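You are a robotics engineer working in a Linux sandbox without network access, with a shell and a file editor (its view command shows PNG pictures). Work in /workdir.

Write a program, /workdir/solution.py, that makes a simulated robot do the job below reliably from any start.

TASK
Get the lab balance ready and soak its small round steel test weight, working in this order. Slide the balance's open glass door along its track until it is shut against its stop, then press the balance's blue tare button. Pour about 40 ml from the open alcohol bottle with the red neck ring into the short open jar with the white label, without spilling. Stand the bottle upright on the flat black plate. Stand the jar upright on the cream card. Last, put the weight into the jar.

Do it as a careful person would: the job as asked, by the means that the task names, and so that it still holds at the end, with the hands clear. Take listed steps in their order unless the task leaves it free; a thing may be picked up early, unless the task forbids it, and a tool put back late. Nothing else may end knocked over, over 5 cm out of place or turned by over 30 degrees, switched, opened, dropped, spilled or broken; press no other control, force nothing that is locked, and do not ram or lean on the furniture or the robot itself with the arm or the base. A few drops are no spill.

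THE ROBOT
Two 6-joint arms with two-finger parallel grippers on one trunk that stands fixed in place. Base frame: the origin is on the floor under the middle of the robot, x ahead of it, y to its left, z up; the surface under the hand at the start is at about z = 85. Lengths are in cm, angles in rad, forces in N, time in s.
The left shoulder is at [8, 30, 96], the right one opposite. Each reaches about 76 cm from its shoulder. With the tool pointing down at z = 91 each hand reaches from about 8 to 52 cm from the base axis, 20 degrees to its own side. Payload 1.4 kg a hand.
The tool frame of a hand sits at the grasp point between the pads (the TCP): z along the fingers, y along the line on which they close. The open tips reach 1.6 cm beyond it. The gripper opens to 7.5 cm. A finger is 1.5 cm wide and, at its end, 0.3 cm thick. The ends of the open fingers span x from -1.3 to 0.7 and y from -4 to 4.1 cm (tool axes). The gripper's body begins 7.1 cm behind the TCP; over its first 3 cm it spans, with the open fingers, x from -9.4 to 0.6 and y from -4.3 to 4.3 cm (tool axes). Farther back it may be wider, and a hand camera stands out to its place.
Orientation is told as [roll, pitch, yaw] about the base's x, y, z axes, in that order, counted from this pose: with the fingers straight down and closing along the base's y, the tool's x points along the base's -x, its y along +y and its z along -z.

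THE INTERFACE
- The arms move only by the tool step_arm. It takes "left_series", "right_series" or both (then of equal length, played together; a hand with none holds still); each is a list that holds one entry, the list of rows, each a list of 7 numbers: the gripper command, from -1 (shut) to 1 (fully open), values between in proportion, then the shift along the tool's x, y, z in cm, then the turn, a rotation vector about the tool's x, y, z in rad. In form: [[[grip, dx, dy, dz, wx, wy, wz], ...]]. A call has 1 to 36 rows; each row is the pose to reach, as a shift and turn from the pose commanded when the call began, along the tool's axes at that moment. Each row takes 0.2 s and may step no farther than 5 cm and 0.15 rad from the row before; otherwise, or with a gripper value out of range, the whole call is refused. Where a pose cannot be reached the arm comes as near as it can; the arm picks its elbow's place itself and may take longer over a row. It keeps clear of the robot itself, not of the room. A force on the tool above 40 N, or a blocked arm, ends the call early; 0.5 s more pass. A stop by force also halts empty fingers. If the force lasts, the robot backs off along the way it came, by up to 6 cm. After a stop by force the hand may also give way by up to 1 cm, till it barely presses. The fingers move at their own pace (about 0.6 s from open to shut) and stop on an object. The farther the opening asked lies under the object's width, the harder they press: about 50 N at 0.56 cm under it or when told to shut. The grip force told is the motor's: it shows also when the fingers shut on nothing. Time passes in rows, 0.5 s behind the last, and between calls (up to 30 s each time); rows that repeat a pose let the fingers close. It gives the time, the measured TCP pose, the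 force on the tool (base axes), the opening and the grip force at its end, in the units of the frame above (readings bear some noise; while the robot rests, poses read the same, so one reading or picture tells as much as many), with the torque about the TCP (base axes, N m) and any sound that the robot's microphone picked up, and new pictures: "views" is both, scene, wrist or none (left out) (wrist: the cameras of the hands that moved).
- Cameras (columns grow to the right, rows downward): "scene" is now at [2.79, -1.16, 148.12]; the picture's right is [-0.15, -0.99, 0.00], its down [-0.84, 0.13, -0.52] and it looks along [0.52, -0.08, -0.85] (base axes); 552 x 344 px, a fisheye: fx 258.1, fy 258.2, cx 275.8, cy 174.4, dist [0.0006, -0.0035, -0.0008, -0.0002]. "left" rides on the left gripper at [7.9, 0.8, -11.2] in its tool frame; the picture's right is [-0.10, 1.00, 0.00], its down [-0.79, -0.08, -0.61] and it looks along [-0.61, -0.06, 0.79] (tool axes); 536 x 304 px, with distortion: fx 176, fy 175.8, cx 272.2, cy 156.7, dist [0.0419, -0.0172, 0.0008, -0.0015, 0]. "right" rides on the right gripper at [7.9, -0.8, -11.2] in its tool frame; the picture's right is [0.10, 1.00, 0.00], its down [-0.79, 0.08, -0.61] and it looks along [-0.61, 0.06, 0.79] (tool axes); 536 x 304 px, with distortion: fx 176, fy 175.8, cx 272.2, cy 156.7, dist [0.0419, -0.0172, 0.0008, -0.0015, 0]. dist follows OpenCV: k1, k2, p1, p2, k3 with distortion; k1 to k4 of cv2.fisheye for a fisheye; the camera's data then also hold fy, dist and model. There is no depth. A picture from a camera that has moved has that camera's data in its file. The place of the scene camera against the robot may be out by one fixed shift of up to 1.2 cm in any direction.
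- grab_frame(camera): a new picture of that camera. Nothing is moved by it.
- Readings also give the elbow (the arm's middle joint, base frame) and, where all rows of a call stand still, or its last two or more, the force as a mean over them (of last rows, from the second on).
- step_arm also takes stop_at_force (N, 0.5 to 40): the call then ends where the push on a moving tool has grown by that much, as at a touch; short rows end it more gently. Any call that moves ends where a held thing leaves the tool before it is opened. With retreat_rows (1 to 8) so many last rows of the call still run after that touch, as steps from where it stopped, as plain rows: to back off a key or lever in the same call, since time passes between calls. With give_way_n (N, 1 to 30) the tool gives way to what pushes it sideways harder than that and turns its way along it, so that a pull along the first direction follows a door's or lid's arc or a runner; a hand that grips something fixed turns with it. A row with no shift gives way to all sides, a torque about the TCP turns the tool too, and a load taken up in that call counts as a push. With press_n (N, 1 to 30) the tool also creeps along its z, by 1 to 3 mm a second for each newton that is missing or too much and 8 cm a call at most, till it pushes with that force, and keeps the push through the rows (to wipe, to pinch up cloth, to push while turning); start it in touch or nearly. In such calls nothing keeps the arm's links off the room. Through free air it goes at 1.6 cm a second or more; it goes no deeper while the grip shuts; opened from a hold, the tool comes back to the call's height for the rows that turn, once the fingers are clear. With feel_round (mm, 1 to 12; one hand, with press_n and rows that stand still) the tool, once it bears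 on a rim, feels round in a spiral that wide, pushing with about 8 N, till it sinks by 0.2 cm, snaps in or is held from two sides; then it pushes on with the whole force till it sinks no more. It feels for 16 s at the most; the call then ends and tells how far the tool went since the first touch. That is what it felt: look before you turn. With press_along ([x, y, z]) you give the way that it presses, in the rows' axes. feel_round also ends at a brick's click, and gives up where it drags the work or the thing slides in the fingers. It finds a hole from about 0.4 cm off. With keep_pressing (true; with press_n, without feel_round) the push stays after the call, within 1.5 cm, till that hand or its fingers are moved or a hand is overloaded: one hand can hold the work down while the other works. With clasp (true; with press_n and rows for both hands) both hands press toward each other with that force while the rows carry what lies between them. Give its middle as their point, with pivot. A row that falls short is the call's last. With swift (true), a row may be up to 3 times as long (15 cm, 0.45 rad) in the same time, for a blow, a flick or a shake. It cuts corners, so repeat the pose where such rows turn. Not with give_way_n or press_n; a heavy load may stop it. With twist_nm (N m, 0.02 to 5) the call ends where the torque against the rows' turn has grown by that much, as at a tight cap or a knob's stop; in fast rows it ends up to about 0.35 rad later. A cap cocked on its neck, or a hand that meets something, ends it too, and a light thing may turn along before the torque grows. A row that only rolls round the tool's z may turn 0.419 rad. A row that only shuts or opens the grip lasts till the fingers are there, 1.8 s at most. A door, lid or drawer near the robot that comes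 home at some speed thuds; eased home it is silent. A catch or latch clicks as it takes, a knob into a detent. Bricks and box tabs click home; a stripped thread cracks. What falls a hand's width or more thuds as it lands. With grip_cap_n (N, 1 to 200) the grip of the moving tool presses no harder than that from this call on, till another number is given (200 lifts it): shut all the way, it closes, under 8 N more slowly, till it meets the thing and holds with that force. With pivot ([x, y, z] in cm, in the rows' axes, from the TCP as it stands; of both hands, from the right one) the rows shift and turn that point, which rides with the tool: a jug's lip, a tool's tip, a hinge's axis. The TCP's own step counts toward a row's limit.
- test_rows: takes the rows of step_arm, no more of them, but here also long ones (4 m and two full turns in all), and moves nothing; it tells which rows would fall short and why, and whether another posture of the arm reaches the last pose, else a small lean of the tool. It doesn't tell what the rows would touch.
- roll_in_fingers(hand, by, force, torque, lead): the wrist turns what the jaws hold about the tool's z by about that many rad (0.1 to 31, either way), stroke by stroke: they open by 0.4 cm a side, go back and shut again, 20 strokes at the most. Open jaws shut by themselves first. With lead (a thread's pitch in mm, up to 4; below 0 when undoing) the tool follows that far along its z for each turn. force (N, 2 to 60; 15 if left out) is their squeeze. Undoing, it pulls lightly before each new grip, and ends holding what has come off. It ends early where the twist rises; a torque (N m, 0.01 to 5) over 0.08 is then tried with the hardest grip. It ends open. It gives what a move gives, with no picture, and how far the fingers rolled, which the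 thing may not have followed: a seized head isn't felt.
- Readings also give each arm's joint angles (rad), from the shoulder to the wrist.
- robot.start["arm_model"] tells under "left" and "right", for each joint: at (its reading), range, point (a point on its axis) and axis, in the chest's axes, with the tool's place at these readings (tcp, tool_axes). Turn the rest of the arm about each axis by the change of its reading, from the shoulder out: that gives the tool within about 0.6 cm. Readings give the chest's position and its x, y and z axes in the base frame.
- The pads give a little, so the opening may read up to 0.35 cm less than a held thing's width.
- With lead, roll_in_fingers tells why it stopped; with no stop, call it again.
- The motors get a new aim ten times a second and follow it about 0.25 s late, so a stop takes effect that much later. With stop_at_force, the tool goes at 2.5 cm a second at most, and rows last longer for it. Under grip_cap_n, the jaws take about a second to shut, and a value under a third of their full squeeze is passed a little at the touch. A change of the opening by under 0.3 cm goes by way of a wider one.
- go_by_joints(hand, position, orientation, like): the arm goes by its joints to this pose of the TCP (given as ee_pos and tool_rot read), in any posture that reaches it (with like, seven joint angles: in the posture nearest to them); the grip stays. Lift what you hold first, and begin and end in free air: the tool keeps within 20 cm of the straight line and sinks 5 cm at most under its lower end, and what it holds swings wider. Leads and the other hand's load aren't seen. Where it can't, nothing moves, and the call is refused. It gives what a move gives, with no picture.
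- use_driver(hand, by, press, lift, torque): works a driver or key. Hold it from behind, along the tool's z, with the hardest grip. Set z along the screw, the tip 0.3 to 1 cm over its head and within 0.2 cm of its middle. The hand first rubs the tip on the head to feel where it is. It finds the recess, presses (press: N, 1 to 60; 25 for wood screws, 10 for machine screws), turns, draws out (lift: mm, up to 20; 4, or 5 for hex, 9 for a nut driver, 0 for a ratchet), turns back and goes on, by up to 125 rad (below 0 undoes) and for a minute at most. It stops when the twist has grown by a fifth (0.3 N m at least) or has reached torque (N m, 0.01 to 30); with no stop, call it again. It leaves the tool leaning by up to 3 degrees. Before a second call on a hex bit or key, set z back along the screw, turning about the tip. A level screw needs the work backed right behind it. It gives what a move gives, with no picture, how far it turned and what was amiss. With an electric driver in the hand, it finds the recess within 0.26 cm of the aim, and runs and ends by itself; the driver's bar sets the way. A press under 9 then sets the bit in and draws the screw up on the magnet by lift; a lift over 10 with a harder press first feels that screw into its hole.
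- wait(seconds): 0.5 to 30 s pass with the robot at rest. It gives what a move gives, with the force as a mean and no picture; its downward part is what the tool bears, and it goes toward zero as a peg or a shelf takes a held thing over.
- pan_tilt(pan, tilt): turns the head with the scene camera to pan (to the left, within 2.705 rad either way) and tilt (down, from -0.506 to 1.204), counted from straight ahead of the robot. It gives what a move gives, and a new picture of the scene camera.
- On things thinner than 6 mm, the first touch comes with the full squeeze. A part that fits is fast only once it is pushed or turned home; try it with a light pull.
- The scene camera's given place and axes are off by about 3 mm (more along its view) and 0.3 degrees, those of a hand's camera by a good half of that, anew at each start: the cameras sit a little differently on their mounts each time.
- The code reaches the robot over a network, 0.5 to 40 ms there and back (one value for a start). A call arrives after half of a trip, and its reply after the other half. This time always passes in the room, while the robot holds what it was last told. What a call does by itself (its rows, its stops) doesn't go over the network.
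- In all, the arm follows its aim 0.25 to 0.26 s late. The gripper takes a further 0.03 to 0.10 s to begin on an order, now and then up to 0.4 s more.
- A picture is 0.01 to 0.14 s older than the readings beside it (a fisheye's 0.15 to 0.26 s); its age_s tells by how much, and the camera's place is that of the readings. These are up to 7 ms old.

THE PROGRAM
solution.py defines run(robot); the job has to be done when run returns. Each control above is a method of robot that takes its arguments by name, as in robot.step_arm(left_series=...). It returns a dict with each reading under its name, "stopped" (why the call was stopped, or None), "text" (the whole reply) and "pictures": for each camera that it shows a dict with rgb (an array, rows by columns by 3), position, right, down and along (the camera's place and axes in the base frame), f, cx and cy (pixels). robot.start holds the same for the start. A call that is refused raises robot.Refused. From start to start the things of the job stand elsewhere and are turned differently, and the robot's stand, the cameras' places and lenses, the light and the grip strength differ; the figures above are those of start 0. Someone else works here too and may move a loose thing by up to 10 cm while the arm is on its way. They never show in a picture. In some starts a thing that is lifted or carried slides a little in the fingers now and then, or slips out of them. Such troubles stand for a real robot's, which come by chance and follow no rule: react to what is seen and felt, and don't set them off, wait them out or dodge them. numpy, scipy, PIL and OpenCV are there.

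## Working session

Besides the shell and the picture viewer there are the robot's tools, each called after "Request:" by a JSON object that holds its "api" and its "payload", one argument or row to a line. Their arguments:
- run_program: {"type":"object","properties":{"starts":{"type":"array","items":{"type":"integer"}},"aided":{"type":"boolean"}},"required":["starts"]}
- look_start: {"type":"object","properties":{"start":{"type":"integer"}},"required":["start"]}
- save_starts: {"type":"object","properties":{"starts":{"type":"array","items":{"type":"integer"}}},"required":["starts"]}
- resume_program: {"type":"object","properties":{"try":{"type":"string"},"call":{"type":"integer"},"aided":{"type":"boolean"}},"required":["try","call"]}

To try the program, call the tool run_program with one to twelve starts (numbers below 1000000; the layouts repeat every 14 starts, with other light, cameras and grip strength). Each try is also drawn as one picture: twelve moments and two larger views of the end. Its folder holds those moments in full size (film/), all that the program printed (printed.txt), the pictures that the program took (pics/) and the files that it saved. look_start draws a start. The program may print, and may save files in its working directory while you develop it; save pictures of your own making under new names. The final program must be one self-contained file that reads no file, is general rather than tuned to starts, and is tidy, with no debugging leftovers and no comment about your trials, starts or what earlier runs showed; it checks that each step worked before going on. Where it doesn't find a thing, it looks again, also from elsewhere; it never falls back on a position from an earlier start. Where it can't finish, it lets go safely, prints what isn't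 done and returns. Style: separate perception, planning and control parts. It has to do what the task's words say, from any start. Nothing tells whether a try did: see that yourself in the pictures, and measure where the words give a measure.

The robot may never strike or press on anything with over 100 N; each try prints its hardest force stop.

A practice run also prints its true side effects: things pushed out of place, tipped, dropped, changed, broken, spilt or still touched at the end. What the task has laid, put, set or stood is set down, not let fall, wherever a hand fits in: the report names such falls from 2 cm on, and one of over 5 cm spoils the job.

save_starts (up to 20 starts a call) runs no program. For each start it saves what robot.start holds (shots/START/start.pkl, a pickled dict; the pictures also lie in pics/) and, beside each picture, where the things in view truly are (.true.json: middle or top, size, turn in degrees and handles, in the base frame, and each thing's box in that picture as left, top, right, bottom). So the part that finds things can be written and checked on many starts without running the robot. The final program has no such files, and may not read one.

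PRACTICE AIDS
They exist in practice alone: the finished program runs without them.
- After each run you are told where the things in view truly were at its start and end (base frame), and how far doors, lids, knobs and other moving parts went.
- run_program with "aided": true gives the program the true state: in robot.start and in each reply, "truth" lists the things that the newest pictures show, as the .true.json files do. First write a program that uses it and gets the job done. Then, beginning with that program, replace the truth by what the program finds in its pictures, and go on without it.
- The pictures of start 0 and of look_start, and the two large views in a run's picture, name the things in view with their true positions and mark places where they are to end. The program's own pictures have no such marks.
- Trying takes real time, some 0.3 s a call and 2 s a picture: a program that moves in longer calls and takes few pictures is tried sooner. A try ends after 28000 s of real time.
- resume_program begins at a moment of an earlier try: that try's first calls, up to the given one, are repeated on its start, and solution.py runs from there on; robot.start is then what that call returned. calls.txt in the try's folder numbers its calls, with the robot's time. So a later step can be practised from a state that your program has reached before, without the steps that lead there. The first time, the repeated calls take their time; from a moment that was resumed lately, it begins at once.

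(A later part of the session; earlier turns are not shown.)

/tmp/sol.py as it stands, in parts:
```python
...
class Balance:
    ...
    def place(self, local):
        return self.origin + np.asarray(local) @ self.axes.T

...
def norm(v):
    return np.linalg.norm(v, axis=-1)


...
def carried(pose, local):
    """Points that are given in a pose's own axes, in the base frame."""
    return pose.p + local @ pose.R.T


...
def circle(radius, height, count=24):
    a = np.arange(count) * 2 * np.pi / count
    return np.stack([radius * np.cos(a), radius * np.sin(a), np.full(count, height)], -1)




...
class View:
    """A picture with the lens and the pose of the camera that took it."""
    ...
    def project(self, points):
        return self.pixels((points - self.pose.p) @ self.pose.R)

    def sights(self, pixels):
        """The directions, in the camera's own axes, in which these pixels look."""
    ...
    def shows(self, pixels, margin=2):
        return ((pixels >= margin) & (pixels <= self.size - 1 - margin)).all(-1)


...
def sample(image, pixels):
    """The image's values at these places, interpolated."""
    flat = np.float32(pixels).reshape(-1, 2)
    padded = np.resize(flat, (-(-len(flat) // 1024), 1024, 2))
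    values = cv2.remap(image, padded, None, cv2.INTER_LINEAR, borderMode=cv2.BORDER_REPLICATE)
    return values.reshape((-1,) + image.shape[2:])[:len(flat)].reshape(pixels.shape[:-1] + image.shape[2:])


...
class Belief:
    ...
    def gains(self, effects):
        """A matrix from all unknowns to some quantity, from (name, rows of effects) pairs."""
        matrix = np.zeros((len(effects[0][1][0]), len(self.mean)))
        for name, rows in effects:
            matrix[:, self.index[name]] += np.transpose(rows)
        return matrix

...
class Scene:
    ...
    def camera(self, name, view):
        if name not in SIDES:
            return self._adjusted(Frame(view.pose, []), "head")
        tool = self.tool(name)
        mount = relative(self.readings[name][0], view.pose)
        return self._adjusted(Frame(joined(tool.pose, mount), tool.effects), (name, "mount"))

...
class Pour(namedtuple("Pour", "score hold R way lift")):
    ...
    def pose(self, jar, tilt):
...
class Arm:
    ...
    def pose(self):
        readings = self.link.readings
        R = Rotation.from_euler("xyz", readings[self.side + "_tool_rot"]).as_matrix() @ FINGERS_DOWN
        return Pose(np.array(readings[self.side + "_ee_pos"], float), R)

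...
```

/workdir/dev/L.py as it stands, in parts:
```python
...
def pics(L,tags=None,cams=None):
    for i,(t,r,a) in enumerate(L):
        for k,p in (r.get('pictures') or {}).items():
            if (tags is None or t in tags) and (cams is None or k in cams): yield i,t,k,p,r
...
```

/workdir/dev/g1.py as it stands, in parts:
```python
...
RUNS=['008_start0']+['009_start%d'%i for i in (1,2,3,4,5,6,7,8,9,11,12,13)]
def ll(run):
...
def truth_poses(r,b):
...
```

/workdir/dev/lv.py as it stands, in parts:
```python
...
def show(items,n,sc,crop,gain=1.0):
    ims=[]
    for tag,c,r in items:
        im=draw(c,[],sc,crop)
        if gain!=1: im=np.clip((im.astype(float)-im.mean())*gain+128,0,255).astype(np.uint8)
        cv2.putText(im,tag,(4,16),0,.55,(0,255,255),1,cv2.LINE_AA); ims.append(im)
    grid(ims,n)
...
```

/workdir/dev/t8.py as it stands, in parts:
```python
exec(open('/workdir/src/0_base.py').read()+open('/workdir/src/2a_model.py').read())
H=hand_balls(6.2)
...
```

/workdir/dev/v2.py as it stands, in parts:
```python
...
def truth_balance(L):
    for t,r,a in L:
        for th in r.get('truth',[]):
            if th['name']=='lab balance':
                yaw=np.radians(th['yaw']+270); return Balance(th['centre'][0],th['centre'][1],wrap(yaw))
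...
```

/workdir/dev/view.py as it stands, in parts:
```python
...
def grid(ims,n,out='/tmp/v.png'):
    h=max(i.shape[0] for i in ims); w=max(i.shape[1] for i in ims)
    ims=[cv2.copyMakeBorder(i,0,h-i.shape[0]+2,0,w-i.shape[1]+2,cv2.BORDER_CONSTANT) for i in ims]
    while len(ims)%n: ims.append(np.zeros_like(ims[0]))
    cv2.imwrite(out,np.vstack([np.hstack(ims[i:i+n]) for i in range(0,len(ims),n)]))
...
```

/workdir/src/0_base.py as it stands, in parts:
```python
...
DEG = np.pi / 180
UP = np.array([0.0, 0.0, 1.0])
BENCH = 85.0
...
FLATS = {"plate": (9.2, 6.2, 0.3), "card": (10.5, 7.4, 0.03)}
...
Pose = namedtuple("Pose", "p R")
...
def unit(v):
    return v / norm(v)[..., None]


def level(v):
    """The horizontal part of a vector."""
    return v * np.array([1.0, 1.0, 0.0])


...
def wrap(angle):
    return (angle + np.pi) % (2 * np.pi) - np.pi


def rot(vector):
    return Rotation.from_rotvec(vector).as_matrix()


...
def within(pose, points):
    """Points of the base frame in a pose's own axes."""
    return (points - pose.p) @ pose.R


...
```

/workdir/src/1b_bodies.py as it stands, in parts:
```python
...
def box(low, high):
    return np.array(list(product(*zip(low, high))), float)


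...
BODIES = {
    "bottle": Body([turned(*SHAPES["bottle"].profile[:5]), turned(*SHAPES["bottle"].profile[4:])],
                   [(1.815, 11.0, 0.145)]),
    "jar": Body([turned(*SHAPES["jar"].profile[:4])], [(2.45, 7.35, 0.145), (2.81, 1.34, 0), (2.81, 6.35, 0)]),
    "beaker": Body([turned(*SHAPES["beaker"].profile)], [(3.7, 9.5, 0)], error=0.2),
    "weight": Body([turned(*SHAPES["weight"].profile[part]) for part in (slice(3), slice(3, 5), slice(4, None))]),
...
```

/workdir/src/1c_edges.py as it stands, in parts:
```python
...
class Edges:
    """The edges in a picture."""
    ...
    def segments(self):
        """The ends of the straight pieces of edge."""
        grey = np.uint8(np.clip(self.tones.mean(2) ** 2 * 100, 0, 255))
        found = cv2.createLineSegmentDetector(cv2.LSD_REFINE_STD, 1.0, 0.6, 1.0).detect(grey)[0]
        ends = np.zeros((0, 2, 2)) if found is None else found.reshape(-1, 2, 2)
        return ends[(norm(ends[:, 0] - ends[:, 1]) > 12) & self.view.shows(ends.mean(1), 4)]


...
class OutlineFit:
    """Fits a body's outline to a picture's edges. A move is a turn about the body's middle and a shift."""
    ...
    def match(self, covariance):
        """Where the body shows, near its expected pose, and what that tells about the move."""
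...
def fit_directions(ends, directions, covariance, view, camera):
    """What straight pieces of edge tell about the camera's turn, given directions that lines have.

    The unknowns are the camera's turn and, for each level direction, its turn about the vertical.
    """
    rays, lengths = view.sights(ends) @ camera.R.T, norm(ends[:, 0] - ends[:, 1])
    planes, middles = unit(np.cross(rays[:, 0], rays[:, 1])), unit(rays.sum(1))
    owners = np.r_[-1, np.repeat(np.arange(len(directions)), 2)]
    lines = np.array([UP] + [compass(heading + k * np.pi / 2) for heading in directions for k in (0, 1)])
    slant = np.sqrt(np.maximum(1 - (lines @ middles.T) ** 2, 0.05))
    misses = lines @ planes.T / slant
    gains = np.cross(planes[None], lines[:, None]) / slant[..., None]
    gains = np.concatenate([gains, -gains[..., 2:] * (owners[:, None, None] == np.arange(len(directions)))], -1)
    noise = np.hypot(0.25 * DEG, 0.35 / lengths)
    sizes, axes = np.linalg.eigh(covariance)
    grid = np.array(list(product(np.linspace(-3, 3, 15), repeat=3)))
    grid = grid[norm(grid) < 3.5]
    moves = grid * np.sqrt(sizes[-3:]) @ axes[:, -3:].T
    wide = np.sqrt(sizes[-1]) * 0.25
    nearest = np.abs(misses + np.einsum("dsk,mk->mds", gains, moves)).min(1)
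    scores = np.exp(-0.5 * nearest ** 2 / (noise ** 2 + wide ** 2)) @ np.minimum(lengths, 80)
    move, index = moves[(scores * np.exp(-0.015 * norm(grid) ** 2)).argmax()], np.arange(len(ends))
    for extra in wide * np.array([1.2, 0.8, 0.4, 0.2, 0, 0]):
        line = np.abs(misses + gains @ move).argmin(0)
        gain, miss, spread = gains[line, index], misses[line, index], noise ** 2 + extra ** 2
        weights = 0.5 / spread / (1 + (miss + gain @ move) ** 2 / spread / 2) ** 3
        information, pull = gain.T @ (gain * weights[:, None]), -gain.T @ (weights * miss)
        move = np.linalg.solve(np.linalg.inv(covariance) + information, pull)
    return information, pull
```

View /tmp/v.png

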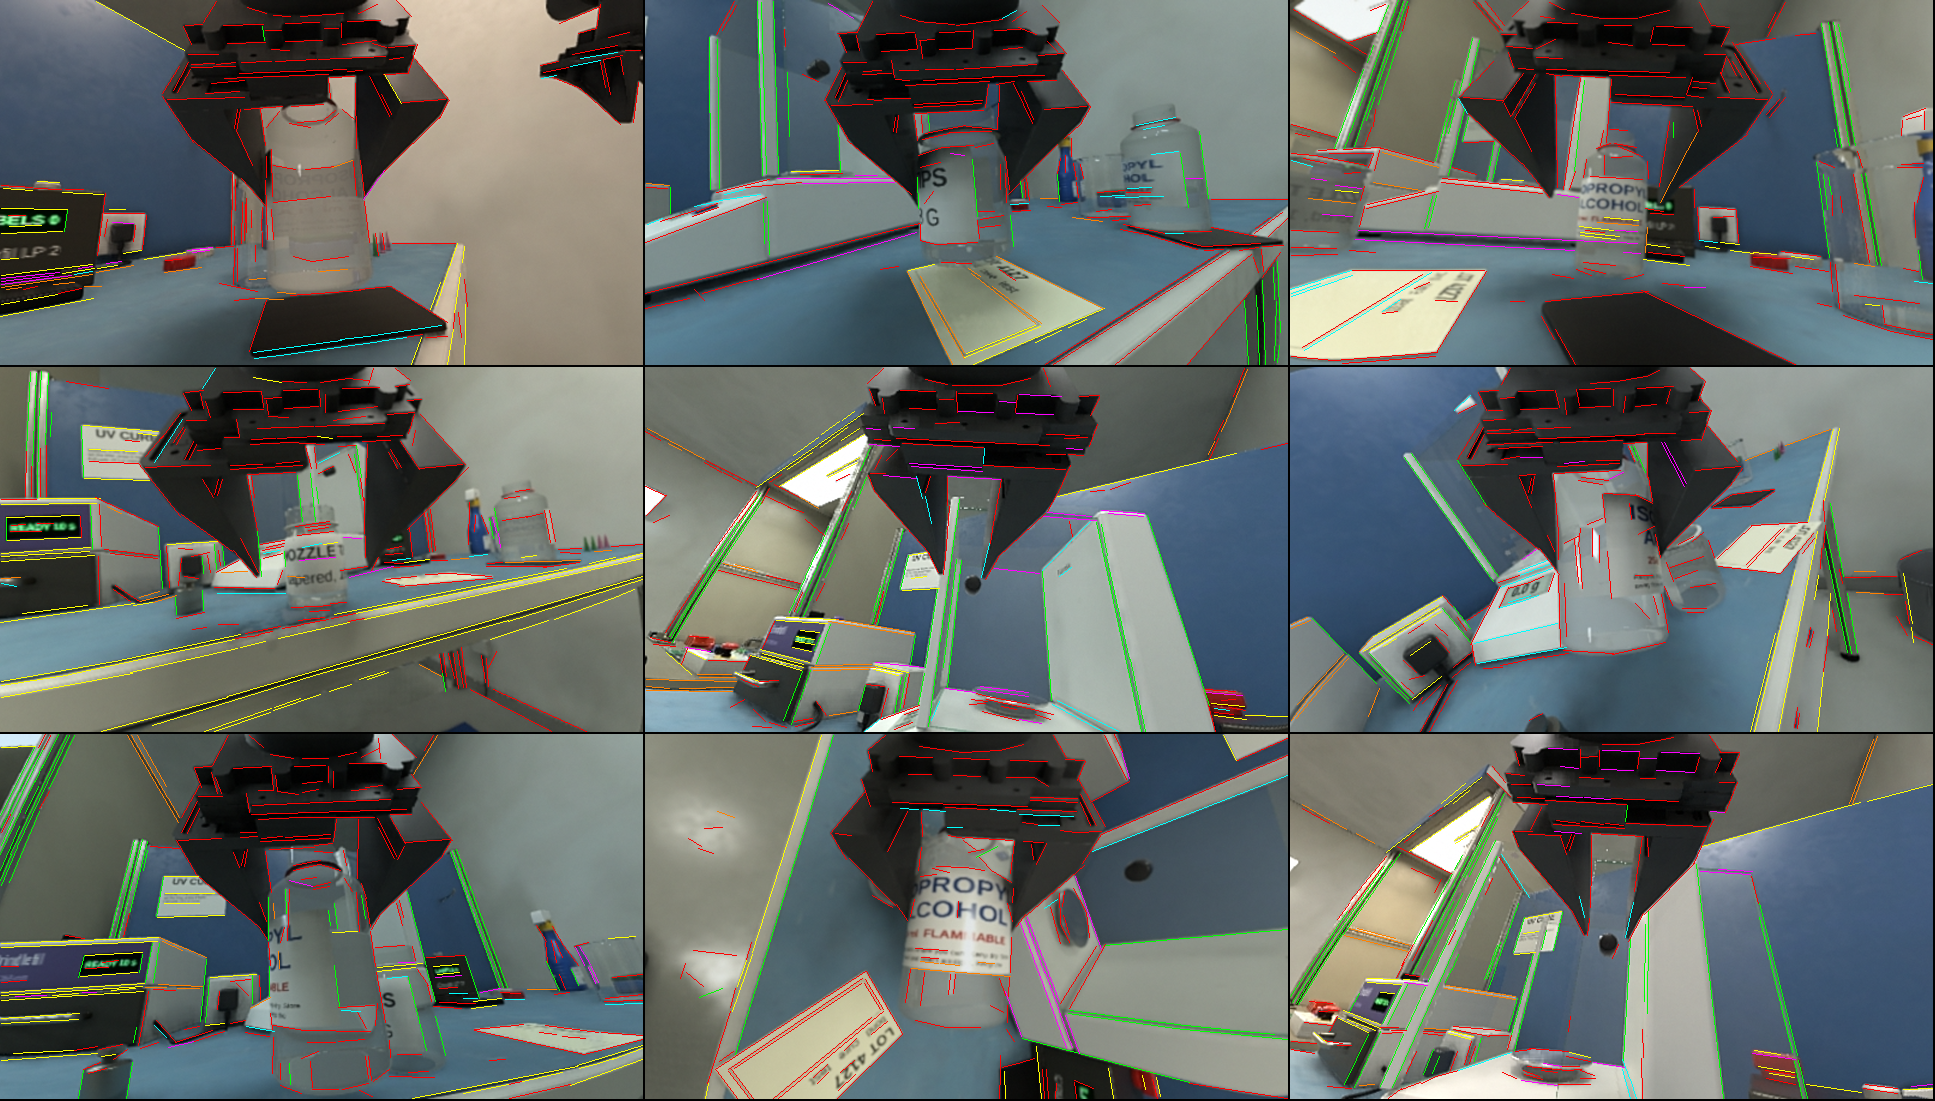

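```bash
cd /workdir/dev; cat > g11.py <<'E'
from g4 import *
ims=[]; S=[]
for run in RUNS:
    L=ll(run); b=truth_balance(L); i,t,k,p,r=list(pics(L,['survey']))[1 if run.endswith('13') else 2]; v=View(p); T=truth_poses(r,b)
    lg=np.log(np.float32(v.rgb)+6)
    g=np.array([(x,y,85.) for x in range(30,76) for y in range(-45,46)]); c=sample(lg,v.project(g)); bl=c[:,2]-c[:,0]
    mat=np.median(c[bl>np.percentile(bl,60)],0)
    for _ in range(3): mat=c[norm(c-mat)<.2].mean(0)
    d=lg-mat; F=np.stack([d.mean(2),d[...,0]-d[...,2],d[...,1]-(d[...,0]+d[...,2])/2],-1)
    f=lambda P:np.median(sample(F,v.project(np.array(P,float).reshape(-1,3))),0)
    o=lambda n,z:carried(T[n],circle(.7,z)) if n in T else np.zeros(3)
    print(run[9:],'mat',np.exp(mat).round(),'card',f(o('card',0)),'plate',f(o('plate',0)),'jar',f(o('jar',3)),'bot',f(o('bottle',4)),'wt',f(o('weight',1.8)),'bal',f(b.place([-4,10.5,4])))
    if len(ims)<6: ims.append(np.uint8(np.clip(np.exp(d)*np.array([90,125,150]),0,255))[60:290,60:480,::-1])
grid([cv2.resize(i,None,fx=2.2,fy=2.2,interpolation=cv2.INTER_NEAREST) for i in ims],2)
E
python3 g11.py
```

```text
0 mat [109. 131. 135.] card [0.56 0.52 0.01] plate [-1.26  0.54 -0.04] jar [ 0.3   0.38 -0.04] bot [-0.08  0.29 -0.03] wt [-0.09  0.37 -0.02] bal [ 0.17  0.36 -0.03]
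1 mat [ 95. 116. 120.] card [0.59 0.53 0.01] plate [-1.29  0.57 -0.03] jar [ 0.35  0.38 -0.04] bot [-0.09  0.3  -0.03] wt [ 0.04  0.37 -0.02] bal [ 0.17  0.36 -0.03]
2 mat [103. 134. 153.] card [ 0.54  0.51 -0.  ] plate [-1.31  0.5  -0.06] jar [ 0.28  0.36 -0.04] bot [ 0.1   0.22 -0.06] wt [-0.36  0.22 -0.  ] bal [ 0.17  0.32 -0.04]
3 mat [ 96. 120. 131.] card [0.55 0.52 0.01] plate [-1.28  0.54 -0.03] jar [ 0.32  0.36 -0.04] bot [-0.17  0.26 -0.03] wt [ 0.03  0.36 -0.01] bal [ 0.21  0.34 -0.03]
4 mat [ 93. 114. 122.] card [0.58 0.52 0.01] plate [-1.31  0.55 -0.03] jar [ 0.35  0.38 -0.04] bot [ 0.02  0.2  -0.05] wt [-0.26  0.4  -0.02] bal [ 0.2   0.35 -0.03]
5 mat [ 94. 128. 149.] card [0.53 0.54 0.  ] plate [-1.33  0.52 -0.04] jar [ 0.03  0.38 -0.03] bot [ 0.15  0.33 -0.03] wt [-0.15  0.26 -0.01] bal [ 0.18  0.35 -0.04]
6 mat [102. 133. 148.] card [ 0.51  0.51 -0.01] plate [-1.33  0.52 -0.05] jar [-0.19  0.18 -0.03] bot [ 0.29  0.35 -0.05] wt [-0.18  0.17 -0.01] bal [ 0.17  0.32 -0.05]
7 mat [101. 135. 161.] card [ 0.46  0.52 -0.  ] plate [-1.31  0.49 -0.05] jar [-0.06  0.34 -0.04] bot [-0.08  0.28 -0.03] wt [-0.34  0.08 -0.01] bal [ 0.18  0.33 -0.04]
8 mat [ 98. 122. 131.] card [0.56 0.53 0.01] plate [-1.26  0.56 -0.02] jar [ 0.06  0.39 -0.04] bot [ 0.03  0.25 -0.05] wt [-0.41  0.42 -0.01] bal [ 0.18  0.36 -0.03]
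9 mat [102. 122. 128.] card [0.57 0.53 0.01] plate [-1.35  0.59 -0.01] jar [ 0.31  0.36 -0.04] bot [ 0.13  0.3  -0.03] wt [-0.35  0.26 -0.02] bal [ 0.18  0.36 -0.03]
11 mat [103. 124. 135.] card [0.58 0.53 0.01] plate [-1.26  0.56 -0.03] jar [-0.    0.31 -0.03] bot [-0.07  0.3  -0.03] wt [-0.1   0.36 -0.02] bal [ 0.18  0.36 -0.03]
12 mat [105. 134. 144.] card [0.55 0.52 0.  ] plate [-1.35  0.55 -0.03] jar [ 0.22  0.41 -0.04] bot [ 0.15  0.35 -0.05] wt [-0.36  0.16 -0.  ] bal [ 0.17  0.36 -0.04]
13 mat [ 92. 116. 126.] card [0.53 0.53 0.01] plate [-1.36  0.55 -0.04] jar [-0.04  0.31 -0.03] bot [ 0.06  0.27 -0.05] wt [-0.09  0.44 -0.02] bal [ 0.13  0.35 -0.03]
```

View /tmp/v.png

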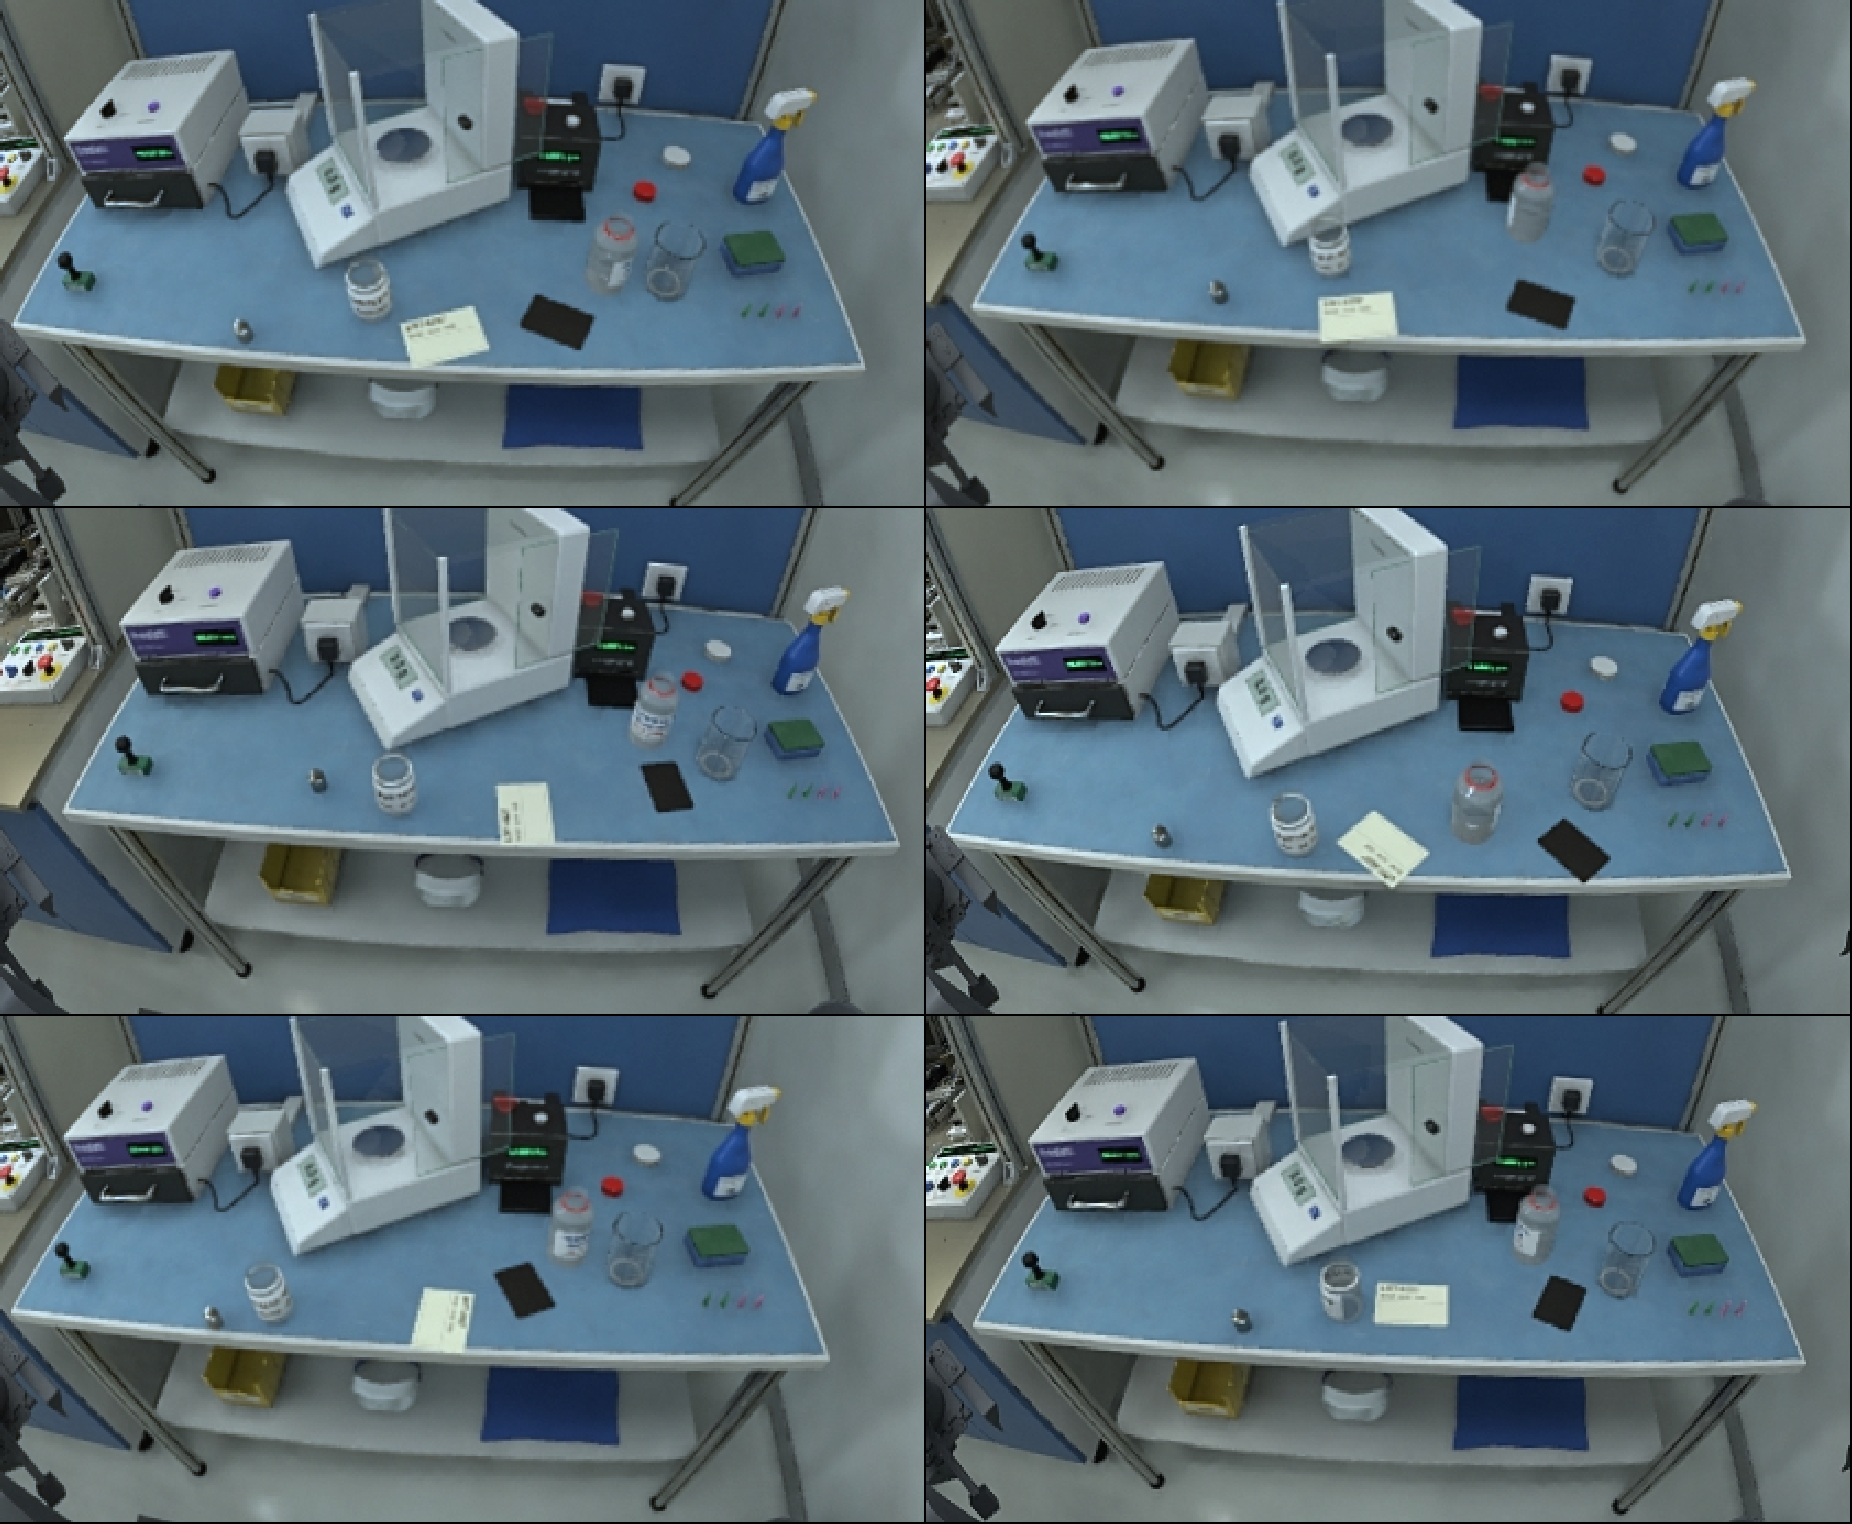

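```bash
cd /workdir; cat > src/1e_colours.py <<'E'


def ramp(x, low, high):
    return np.clip((x - low) / (high - low), 0, 1)


def bench_grid(middle, radius, step):
    offsets = np.arange(-radius, radius + step / 2, step)
    grid = np.stack(np.meshgrid(offsets, offsets, [0.0], indexing="ij"), -1).reshape(-1, 3)
    return level(middle) + UP * BENCH + grid[norm(grid) <= radius]


def colour_classes(view, camera):
    """How much each pixel looks like each material, judged against the bench's blue mat."""
    logs = np.log(np.float32(view.rgb) + 6)
    pixels = view.pixels(within(camera, bench_grid(np.array([52.0, 0, 0]), 45, 1.0)))
    seen = sample(logs, pixels[view.shows(pixels)] if view.shows(pixels).sum() > 50 else pixels)
    seen = seen[seen.mean(1) >= np.percentile(seen.mean(1), 30)]
    blueness = seen[:, 2] - seen[:, 0]
    mat = np.median(seen[blueness >= np.percentile(blueness, 65)], 0)
    for _ in range(3):
        mat = np.average(seen, 0, np.exp(-(norm(seen - mat) / 0.15) ** 2) + 1e-9)
    red, green, blue = np.moveaxis(np.float32(logs - mat), 2, 0)
    light, warmth, tint = (red + green + blue) / 3, red - blue, green - (red + blue) / 2
    plain = ramp(abs(tint + 0.02), 0.14, 0.08)
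    grey = ramp(warmth, 0.08, 0.22) * plain
    return {"mat": ramp(abs(warmth), 0.2, 0.08) * plain * ramp(light, -0.6, -0.35) * ramp(light, 0.35, 0.2),
            "cream": ramp(warmth, 0.38, 0.47) * ramp(light, 0.1, 0.35) * plain,
            "dark": ramp(light, -0.6, -0.95),
            "grey": grey,
            "white": grey * ramp(light, -0.25, 0.05) * ramp(warmth, 0.55, 0.45),
            "steel": grey * ramp(light, 0.35, 0.15),
            "red": cv2.dilate(ramp(tint, -0.08, -0.2) * ramp(warmth, 0.3, 0.5), np.ones((2, 2), np.uint8)),
            "glint": ramp(norm(logs - cv2.medianBlur(logs, 5)), 0.04, 0.25)}


def lattice(xs, ys, zs):
    return np.array(list(product(xs, ys, zs)), float)


def round_about(radius, heights):
    """Points before and beside a round thing whose x axis faces the camera."""
    front = circle(radius, 0, 12)
    return np.vstack([front[front[:, 0] > 0.1], lattice([0], (-radius, radius), heights)])


def flat_template(name, material):
    x, y = np.array(FLATS[name][:2]) / 2
    inside = lattice(np.linspace(0.8 - x, x - 0.8, 5), np.linspace(0.8 - y, y - 0.8, 4), [0])
    outside = np.vstack([lattice(np.linspace(-x, x, 5), (-y - 1, y + 1), [0]),
                         lattice((-x - 1, x + 1), np.linspace(-y, y, 4), [0])])
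    return Template(1.5, 180, [(material, 0.7, inside), (material, -0.6, outside), ("mat", 0.3, outside)])


# A search pattern: its step in cm, the turns to try in degrees (0: it faces the camera), and
# (material, weight, points) for what the picture should show.
Template = namedtuple("Template", "step span marks")
TEMPLATES = {
    "balance": Template(2.0, 360, [
        ("white", 0.3, lattice(np.linspace(-14, 14, 8), (-8, 0, 8), [3])),
        ("white", 0.25, lattice([-14], (-8, 0, 8), (12, 20, 28))),
        ("white", 0.15, np.vstack([lattice([6], (-10.2, 10.2), (14, 18, 22, 26, 30))])),
        ("white", -0.2, np.vstack([circle(2.5, 10.1, 6) + (-2.6, 0, 0), lattice([-14], (-6, 6), [36])])),
        ("mat", 0.3, np.vstack([lattice(np.linspace(-14, 16, 7), [13], [0]), lattice([19.5], (-6, 0, 6, 11), [0])]))]),
    "card": flat_template("card", "cream"),
    "plate": flat_template("plate", "dark"),
    "bottle": Template(0.8, 0, [("red", 0.6, circle(1.85, 11, 12)), ("red", -0.3, lattice([0], [0], (7, 11))),
                                ("grey", 0.35, lattice([0], (-2, 0, 2), (0.5, 2.5, 4.5, 6.5))),
                                ("mat", 0.2, round_about(4.2, (0, 2, 4)))]),
    "jar": Template(0.8, 0, [("white", 0.35, circle(2.45, 7.35, 12)),
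                             ("grey", 0.4, lattice([0.8], (-2, 0, 2), (0, 1.5, 3))),
                             ("mat", 0.4, round_about(3.9, (0, 2, 4, 6)))]),
    "beaker": Template(0.8, 0, [("glint", 0.5, circle(3.7, 9.5, 16)), ("glint", 0.4, circle(3.2, 0.2, 12)),
                                ("mat", 0.2, lattice([0], (-2, 0, 2), (5, 9.5))),
                                ("mat", 0.2, round_about(4.8, (0, 3, 6)))]),
    "weight": Template(0.5, 0, [("steel", 0.6, lattice([0], (-0.6, 0, 0.6), (0.3, 1.2, 2.1))),
                                ("mat", 0.5, np.vstack([round_about(2.5, (0, 2, 4)), [(-2, 0, 4.5)]])),
                                ("steel", -0.4, np.vstack([round_about(2.5, (0, 2, 4)), [(-2, 0, 4.5)]]))]),
}


def template_scores(view, camera, classes, template, places):
    """How well a template fits at each place (x, y, yaw)."""
    feet = np.c_[places[:, :2], np.full(len(places), BENCH)]
    yaws = places[:, 2] if template.span else np.arctan2(*(camera.p - feet).T[1::-1])
    frames = np.float32(camera.R.T @ rot(yaws[:, None] * UP))
    origins, scores = np.float32(within(camera, feet)), 0
    for material, weight, points in template.marks:
        pixels = view.pixels(origins[:, None] + np.float32(points) @ np.swapaxes(frames, 1, 2))
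        scores = scores + weight * (sample(classes[material], pixels) * view.shows(pixels)).mean(1)
    return scores


def likely_places(view, camera, classes, template, feet, count=4):
    """The few places (x, y, yaw) near these feet where a template fits best, with their scores."""
    feet = feet[view.shows(view.pixels(within(camera, feet)), 0)]
    if not len(feet):
        return []
    places = np.vstack([np.c_[feet[:, :2], np.full(len(feet), yaw * DEG)] for yaw in range(0, template.span or 1, 12)])
    scores = np.concatenate([template_scores(view, camera, classes, template, part)
                             for part in np.array_split(places, len(places) // 20000 + 1)])
    nearby = lattice(*[np.linspace(-1, 1, 7)] * 2, np.linspace(-1, 1, 7) if template.span else [0])
    found = []
    for _ in range(count):
        best = places[scores.argmax()]
        close = best + nearby * (template.step, template.step, 9 * DEG)
        fine = template_scores(view, camera, classes, template, close)
        found.append((close[fine.argmax()], fine.max()))
        scores[norm(places[:, :2] - best[:2]) < 3 * template.step + 1] = -1
    return found


def main_direction(edges, camera):
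    """The level direction, within a quarter turn, that most straight edges have."""
    ends = edges.segments()
    rays = edges.view.sights(ends) @ camera.R.T
    planes = unit(np.cross(rays[:, 0], rays[:, 1]))
    headings, tried = np.arctan2(planes[:, 1], planes[:, 0]), np.arange(0, 90, 0.25) * DEG
    weights = norm(ends[:, 0] - ends[:, 1]) * (abs(planes[:, 2]) > 0.15)
    return tried[(np.exp(-(wrap(4 * (headings - tried[:, None])) / (6 * DEG)) ** 2) @ weights).argmax()]


class Clutter:
    """Room that is taken by whatever else stands on the mat: all that one picture cannot show free."""

    LOW, CELLS = np.array([15.0, -90.0, BENCH]), (90, 180, 36)

    def __init__(self, view, camera, classes, explained):
        cells = np.moveaxis(np.indices(self.CELLS), 0, -1) + self.LOW
        pixels = view.pixels(within(camera, cells))
        taken = (sample(classes["mat"], pixels) < 0.3) & view.shows(pixels)
        free = ndimage.binary_opening(~taken[..., 0] & view.shows(pixels[:, :, 0]), iterations=2)
        labels = ndimage.label(free)[0]
        mat = np.argwhere(labels == np.bincount(labels[free], minlength=1).argmax())
        bench = cv2.fillConvexPoly(np.zeros(free.shape, np.uint8), cv2.convexHull(np.int32(mat[:, ::-1])), 1)
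        feet = ndimage.binary_erosion(bench, iterations=2) & taken[..., 0]
        feet[feet] = ~explained(cells[feet][:, 0])
        taken[..., 0] = feet
        self.distances = ndimage.distance_transform_edt(~np.minimum.accumulate(taken, 2))

    def distance(self, points):
        return ndimage.map_coordinates(self.distances, np.moveaxis(points - self.LOW, -1, 0), order=1, cval=50.0)
E
python3 - <<'E'
s=open('/workdir/src/1c_edges.py').read()
a=s.index('    sizes, axes = np.linalg.eigh(covariance)')
s=s[:a]+'''    sizes, axes = np.linalg.eigh(covariance)
    grid = lattice(*[np.linspace(-3.5, 3.5, 17)] * 3)
    moves = grid[norm(grid) < 3.6] * np.sqrt(sizes[-3:]) @ axes[:, -3:].T
    wide, prior, index = np.sqrt(sizes[-1]) * 0.22, np.linalg.inv(covariance), np.arange(len(ends))

    def support(moves, extra):
        nearest = np.abs(misses + np.einsum("dsk,mk->mds", gains, moves)).min(1)
        return (np.exp(-0.5 * nearest ** 2 / (noise ** 2 + extra ** 2)) @ np.minimum(lengths, 80)
                * np.exp(-0.015 * (moves @ prior * moves).sum(1)))

    results = []
    for move in moves[np.argsort(-support(moves, wide))[:24]]:
        for extra in wide * np.array([1.2, 0.8, 0.4, 0.2, 0, 0]):
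            line = np.abs(misses + gains @ move).argmin(0)
            gain, miss, spread = gains[line, index], misses[line, index], noise ** 2 + extra ** 2
            weights = 0.5 / spread / (1 + (miss + gain @ move) ** 2 / spread / 2) ** 3
            information, pull = gain.T @ (gain * weights[:, None]), -gain.T @ (weights * miss)
            move = np.linalg.solve(prior + information, pull)
        results.append((support(move[None], 0)[0], information, pull))
    return max(results, key=lambda result: result[0])[1:]
'''
open('/workdir/src/1c_edges.py','w').write(s)
s=open('/workdir/src/1e_colours.py').read()
lat='''def lattice(xs, ys, zs):
    return np.array(list(product(xs, ys, zs)), float)


'''
open('/workdir/src/1e_colours.py','w').write(s.replace(lat,''))
s=open('/workdir/src/0_base.py').read()
open('/workdir/src/0_base.py','w').write(s+lat)
s=open('/workdir/src/1b_bodies.py').read()
open('/workdir/src/1b_bodies.py','w').write(s.replace("np.array(list(product(*zip(low, high))), float)","lattice(*zip(low, high))"))
E
cat > dev/h1.py <<'E'
from g4 import *
ims=[]
for run in RUNS[int(sys.argv[1])::2]:
    L=ll(run); b=truth_balance(L); i,t,k,p,r=list(pics(L,['survey']))[1 if run.endswith('13') else 2]; v=View(p); T=truth_poses(r,b)
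    C=colour_classes(v,v.pose); E=Edges(v); s=run[9:]+' room %.1f '%(wrap(4*(main_direction(E,v.pose)-b.yaw+30*DEG))/4/DEG); t0=time.time()
    for n,tp in TEMPLATES.items():
        feet=bench_grid(np.array([35.,0,0]),75,tp.step); feet=feet[feet[:,0]>15]
        c=likely_places(v,v.pose,C,tp,feet,3); o=[]
        for pl,sc in c:
            P=Pose(np.r_[pl[:2],85],rot(UP*pl[2])); m=OutlineFit(E,v.pose,BODIES[n],P,lambda P:np.zeros(len(P),bool)).match(np.diag(np.array([.2*DEG,.2*DEG,4*DEG,.6,.6,.2])**2))
            e=norm(m.pose.p-T[n].p) if n in T else 99
            o.append('%s%.2f/%.2f'%('*' if e<2.5 else '',sc,m.quality))
        s+=n[:3]+' '+' '.join(o)+'|'
    print(s,'%.0f'%(time.time()-t0))
E
cd dev; python3 h1.py 0 > /tmp/a.txt & cd /workdir/dev; python3 h1.py 1; wait; cat /tmp/a.txt
```

```text
1 room 0.0 bal *0.92/0.91 0.69/0.32 0.66/0.18|car *0.87/0.80 0.44/0.40 0.32/0.21|pla *1.00/0.76 0.62/0.66 0.53/0.39|bot *0.94/0.61 0.77/0.35 0.67/0.43|jar *1.11/0.55 1.00/0.45 0.98/0.21|bea 0.72/0.68 0.68/0.48 0.66/0.32|wei *1.07/0.76 0.88/0.50 0.87/0.50| 5
3 room 0.3 bal *0.97/0.84 0.72/0.30 0.76/0.37|car *0.89/0.95 0.49/0.53 0.33/0.29|pla *0.94/0.84 0.79/0.70 0.56/0.53|bot *1.01/0.63 0.76/0.50 0.64/0.35|jar *1.12/0.69 1.04/0.51 1.02/0.22|bea 0.78/0.70 0.71/0.52 0.66/0.32|wei *1.04/0.78 0.85/0.44 0.82/0.44| 4
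5 room 0.0 bal *0.91/0.79 0.65/0.12 *0.83/0.81|car *0.99/0.97 0.57/0.36 0.46/0.56|pla *1.00/0.79 0.62/0.68 0.57/0.42|bot *0.99/0.64 0.77/0.38 0.62/0.33|jar *1.09/0.73 1.03/0.41 1.00/0.18|bea 0.82/0.71 0.68/0.52 0.67/0.33|wei *1.02/0.75 0.86/0.68 0.83/0.57| 4
7 room 0.3 bal *0.94/0.80 0.72/0.35 0.69/0.17|car *0.93/0.98 0.50/0.39 0.33/0.33|pla *0.93/0.71 0.77/0.68 0.55/0.46|bot *0.94/0.68 0.65/0.34 0.64/0.33|jar 1.00/0.44 0.98/0.18 *0.99/0.64|bea *0.69/0.54 0.64/0.20 0.67/0.38|wei *1.03/0.73 0.90/0.45 0.85/0.45| 3
9 room 0.0 bal *0.94/0.92 0.70/0.13 0.65/0.41|car *0.86/0.75 0.53/0.40 0.31/0.33|pla *0.96/0.80 0.59/0.52 0.51/0.53|bot *0.99/0.59 0.77/0.41 0.63/0.35|jar *1.14/0.56 1.00/0.40 0.98/0.32|bea 0.75/0.62 0.65/0.37 0.62/0.30|wei *1.06/0.78 0.92/0.62 0.83/0.52| 4
12 room -0.2 bal *0.94/0.92 0.83/0.34 0.69/0.15|car *0.97/0.93 0.57/0.51 0.44/0.30|pla *1.00/0.86 0.62/0.60 0.60/0.69|bot *1.02/0.65 0.77/0.46 0.65/0.39|jar *1.08/0.62 1.02/0.34 0.97/0.22|bea 0.72/0.69 0.66/0.41 0.65/0.24|wei *1.06/0.73 0.89/0.61 0.86/0.52| 4
0 room 0.3 bal *0.96/0.93 0.73/0.34 0.70/0.27|car *0.90/0.89 0.52/0.47 0.31/0.34|pla *1.00/0.88 0.79/0.83 0.60/0.51|bot *0.98/0.65 0.77/0.52 0.63/0.42|jar *1.10/0.69 1.02/0.39 0.99/0.23|bea 0.75/0.65 0.64/0.36 0.62/0.36|wei *0.95/0.88 0.90/0.43 0.89/0.54| 5
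2 room 0.0 bal *0.97/0.92 0.69/0.11 0.72/0.37|car *0.88/0.81 0.50/0.34 0.32/0.30|pla *1.00/0.86 0.68/0.73 0.57/0.61|bot *0.95/0.71 0.77/0.39 0.67/0.37|jar *1.14/0.71 1.07/0.43 0.95/0.15|bea 0.78/0.68 0.66/0.37 0.66/0.25|wei *1.03/0.76 0.92/0.73 0.86/0.68| 4
4 room 0.0 bal *0.97/0.91 0.68/0.11 0.71/0.30|car *0.87/0.85 0.57/0.42 0.31/0.38|pla *1.00/0.82 0.73/0.73 0.54/0.56|bot *1.03/0.59 0.76/0.41 0.59/0.43|jar 1.09/0.43 *1.12/0.65 1.02/0.20|bea 0.72/0.64 0.68/0.33 0.66/0.31|wei 0.88/0.38 0.86/0.65 0.85/0.40| 4
6 room 0.0 bal *0.95/0.87 0.84/0.27 0.69/0.10|car *0.87/0.83 0.32/0.31 0.30/0.17|pla *0.95/0.87 0.61/0.46 0.59/0.75|bot *1.02/0.60 0.76/0.49 0.63/0.31|jar 1.01/0.15 *1.02/0.64 0.99/0.38|bea 0.75/0.70 0.67/0.31 0.64/0.23|wei *1.03/0.75 0.87/0.46 0.82/0.48| 4
8 room 0.3 bal *0.96/0.91 0.78/0.41 0.69/0.07|car *0.87/0.91 0.43/0.31 0.31/0.36|pla *0.95/0.86 0.55/0.48 0.52/0.51|bot *1.06/0.69 0.77/0.42 0.65/0.36|jar *1.11/0.71 1.08/0.46 0.97/0.17|bea 0.83/0.68 0.67/0.38 0.68/0.37|wei 0.90/0.48 0.85/0.43 0.84/0.38| 4
11 room 0.3 bal *0.95/0.85 0.83/0.49 0.70/0.18|car *0.92/0.95 0.44/0.28 0.47/0.61|pla *0.89/0.82 0.64/0.68 0.58/0.71|bot *0.98/0.62 0.77/0.39 0.67/0.41|jar 1.03/0.35 *1.04/0.69 1.01/0.19|bea 0.71/0.70 0.65/0.26 0.66/0.36|wei *1.03/0.78 0.87/0.53 0.87/0.50| 4
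13 room -0.0 bal *0.92/0.48 0.75/0.32 0.65/0.30|car *0.90/0.94 0.44/0.28 0.47/0.45|pla *1.00/0.63 0.57/0.55 0.59/0.54|bot *1.07/0.57 0.75/0.40 0.65/0.33|jar 1.03/0.42 1.00/0.22 *1.01/0.65|bea 0.70/0.50 0.65/0.40 0.63/0.35|wei *0.87/0.82 0.86/0.36 0.85/0.71| 3
```

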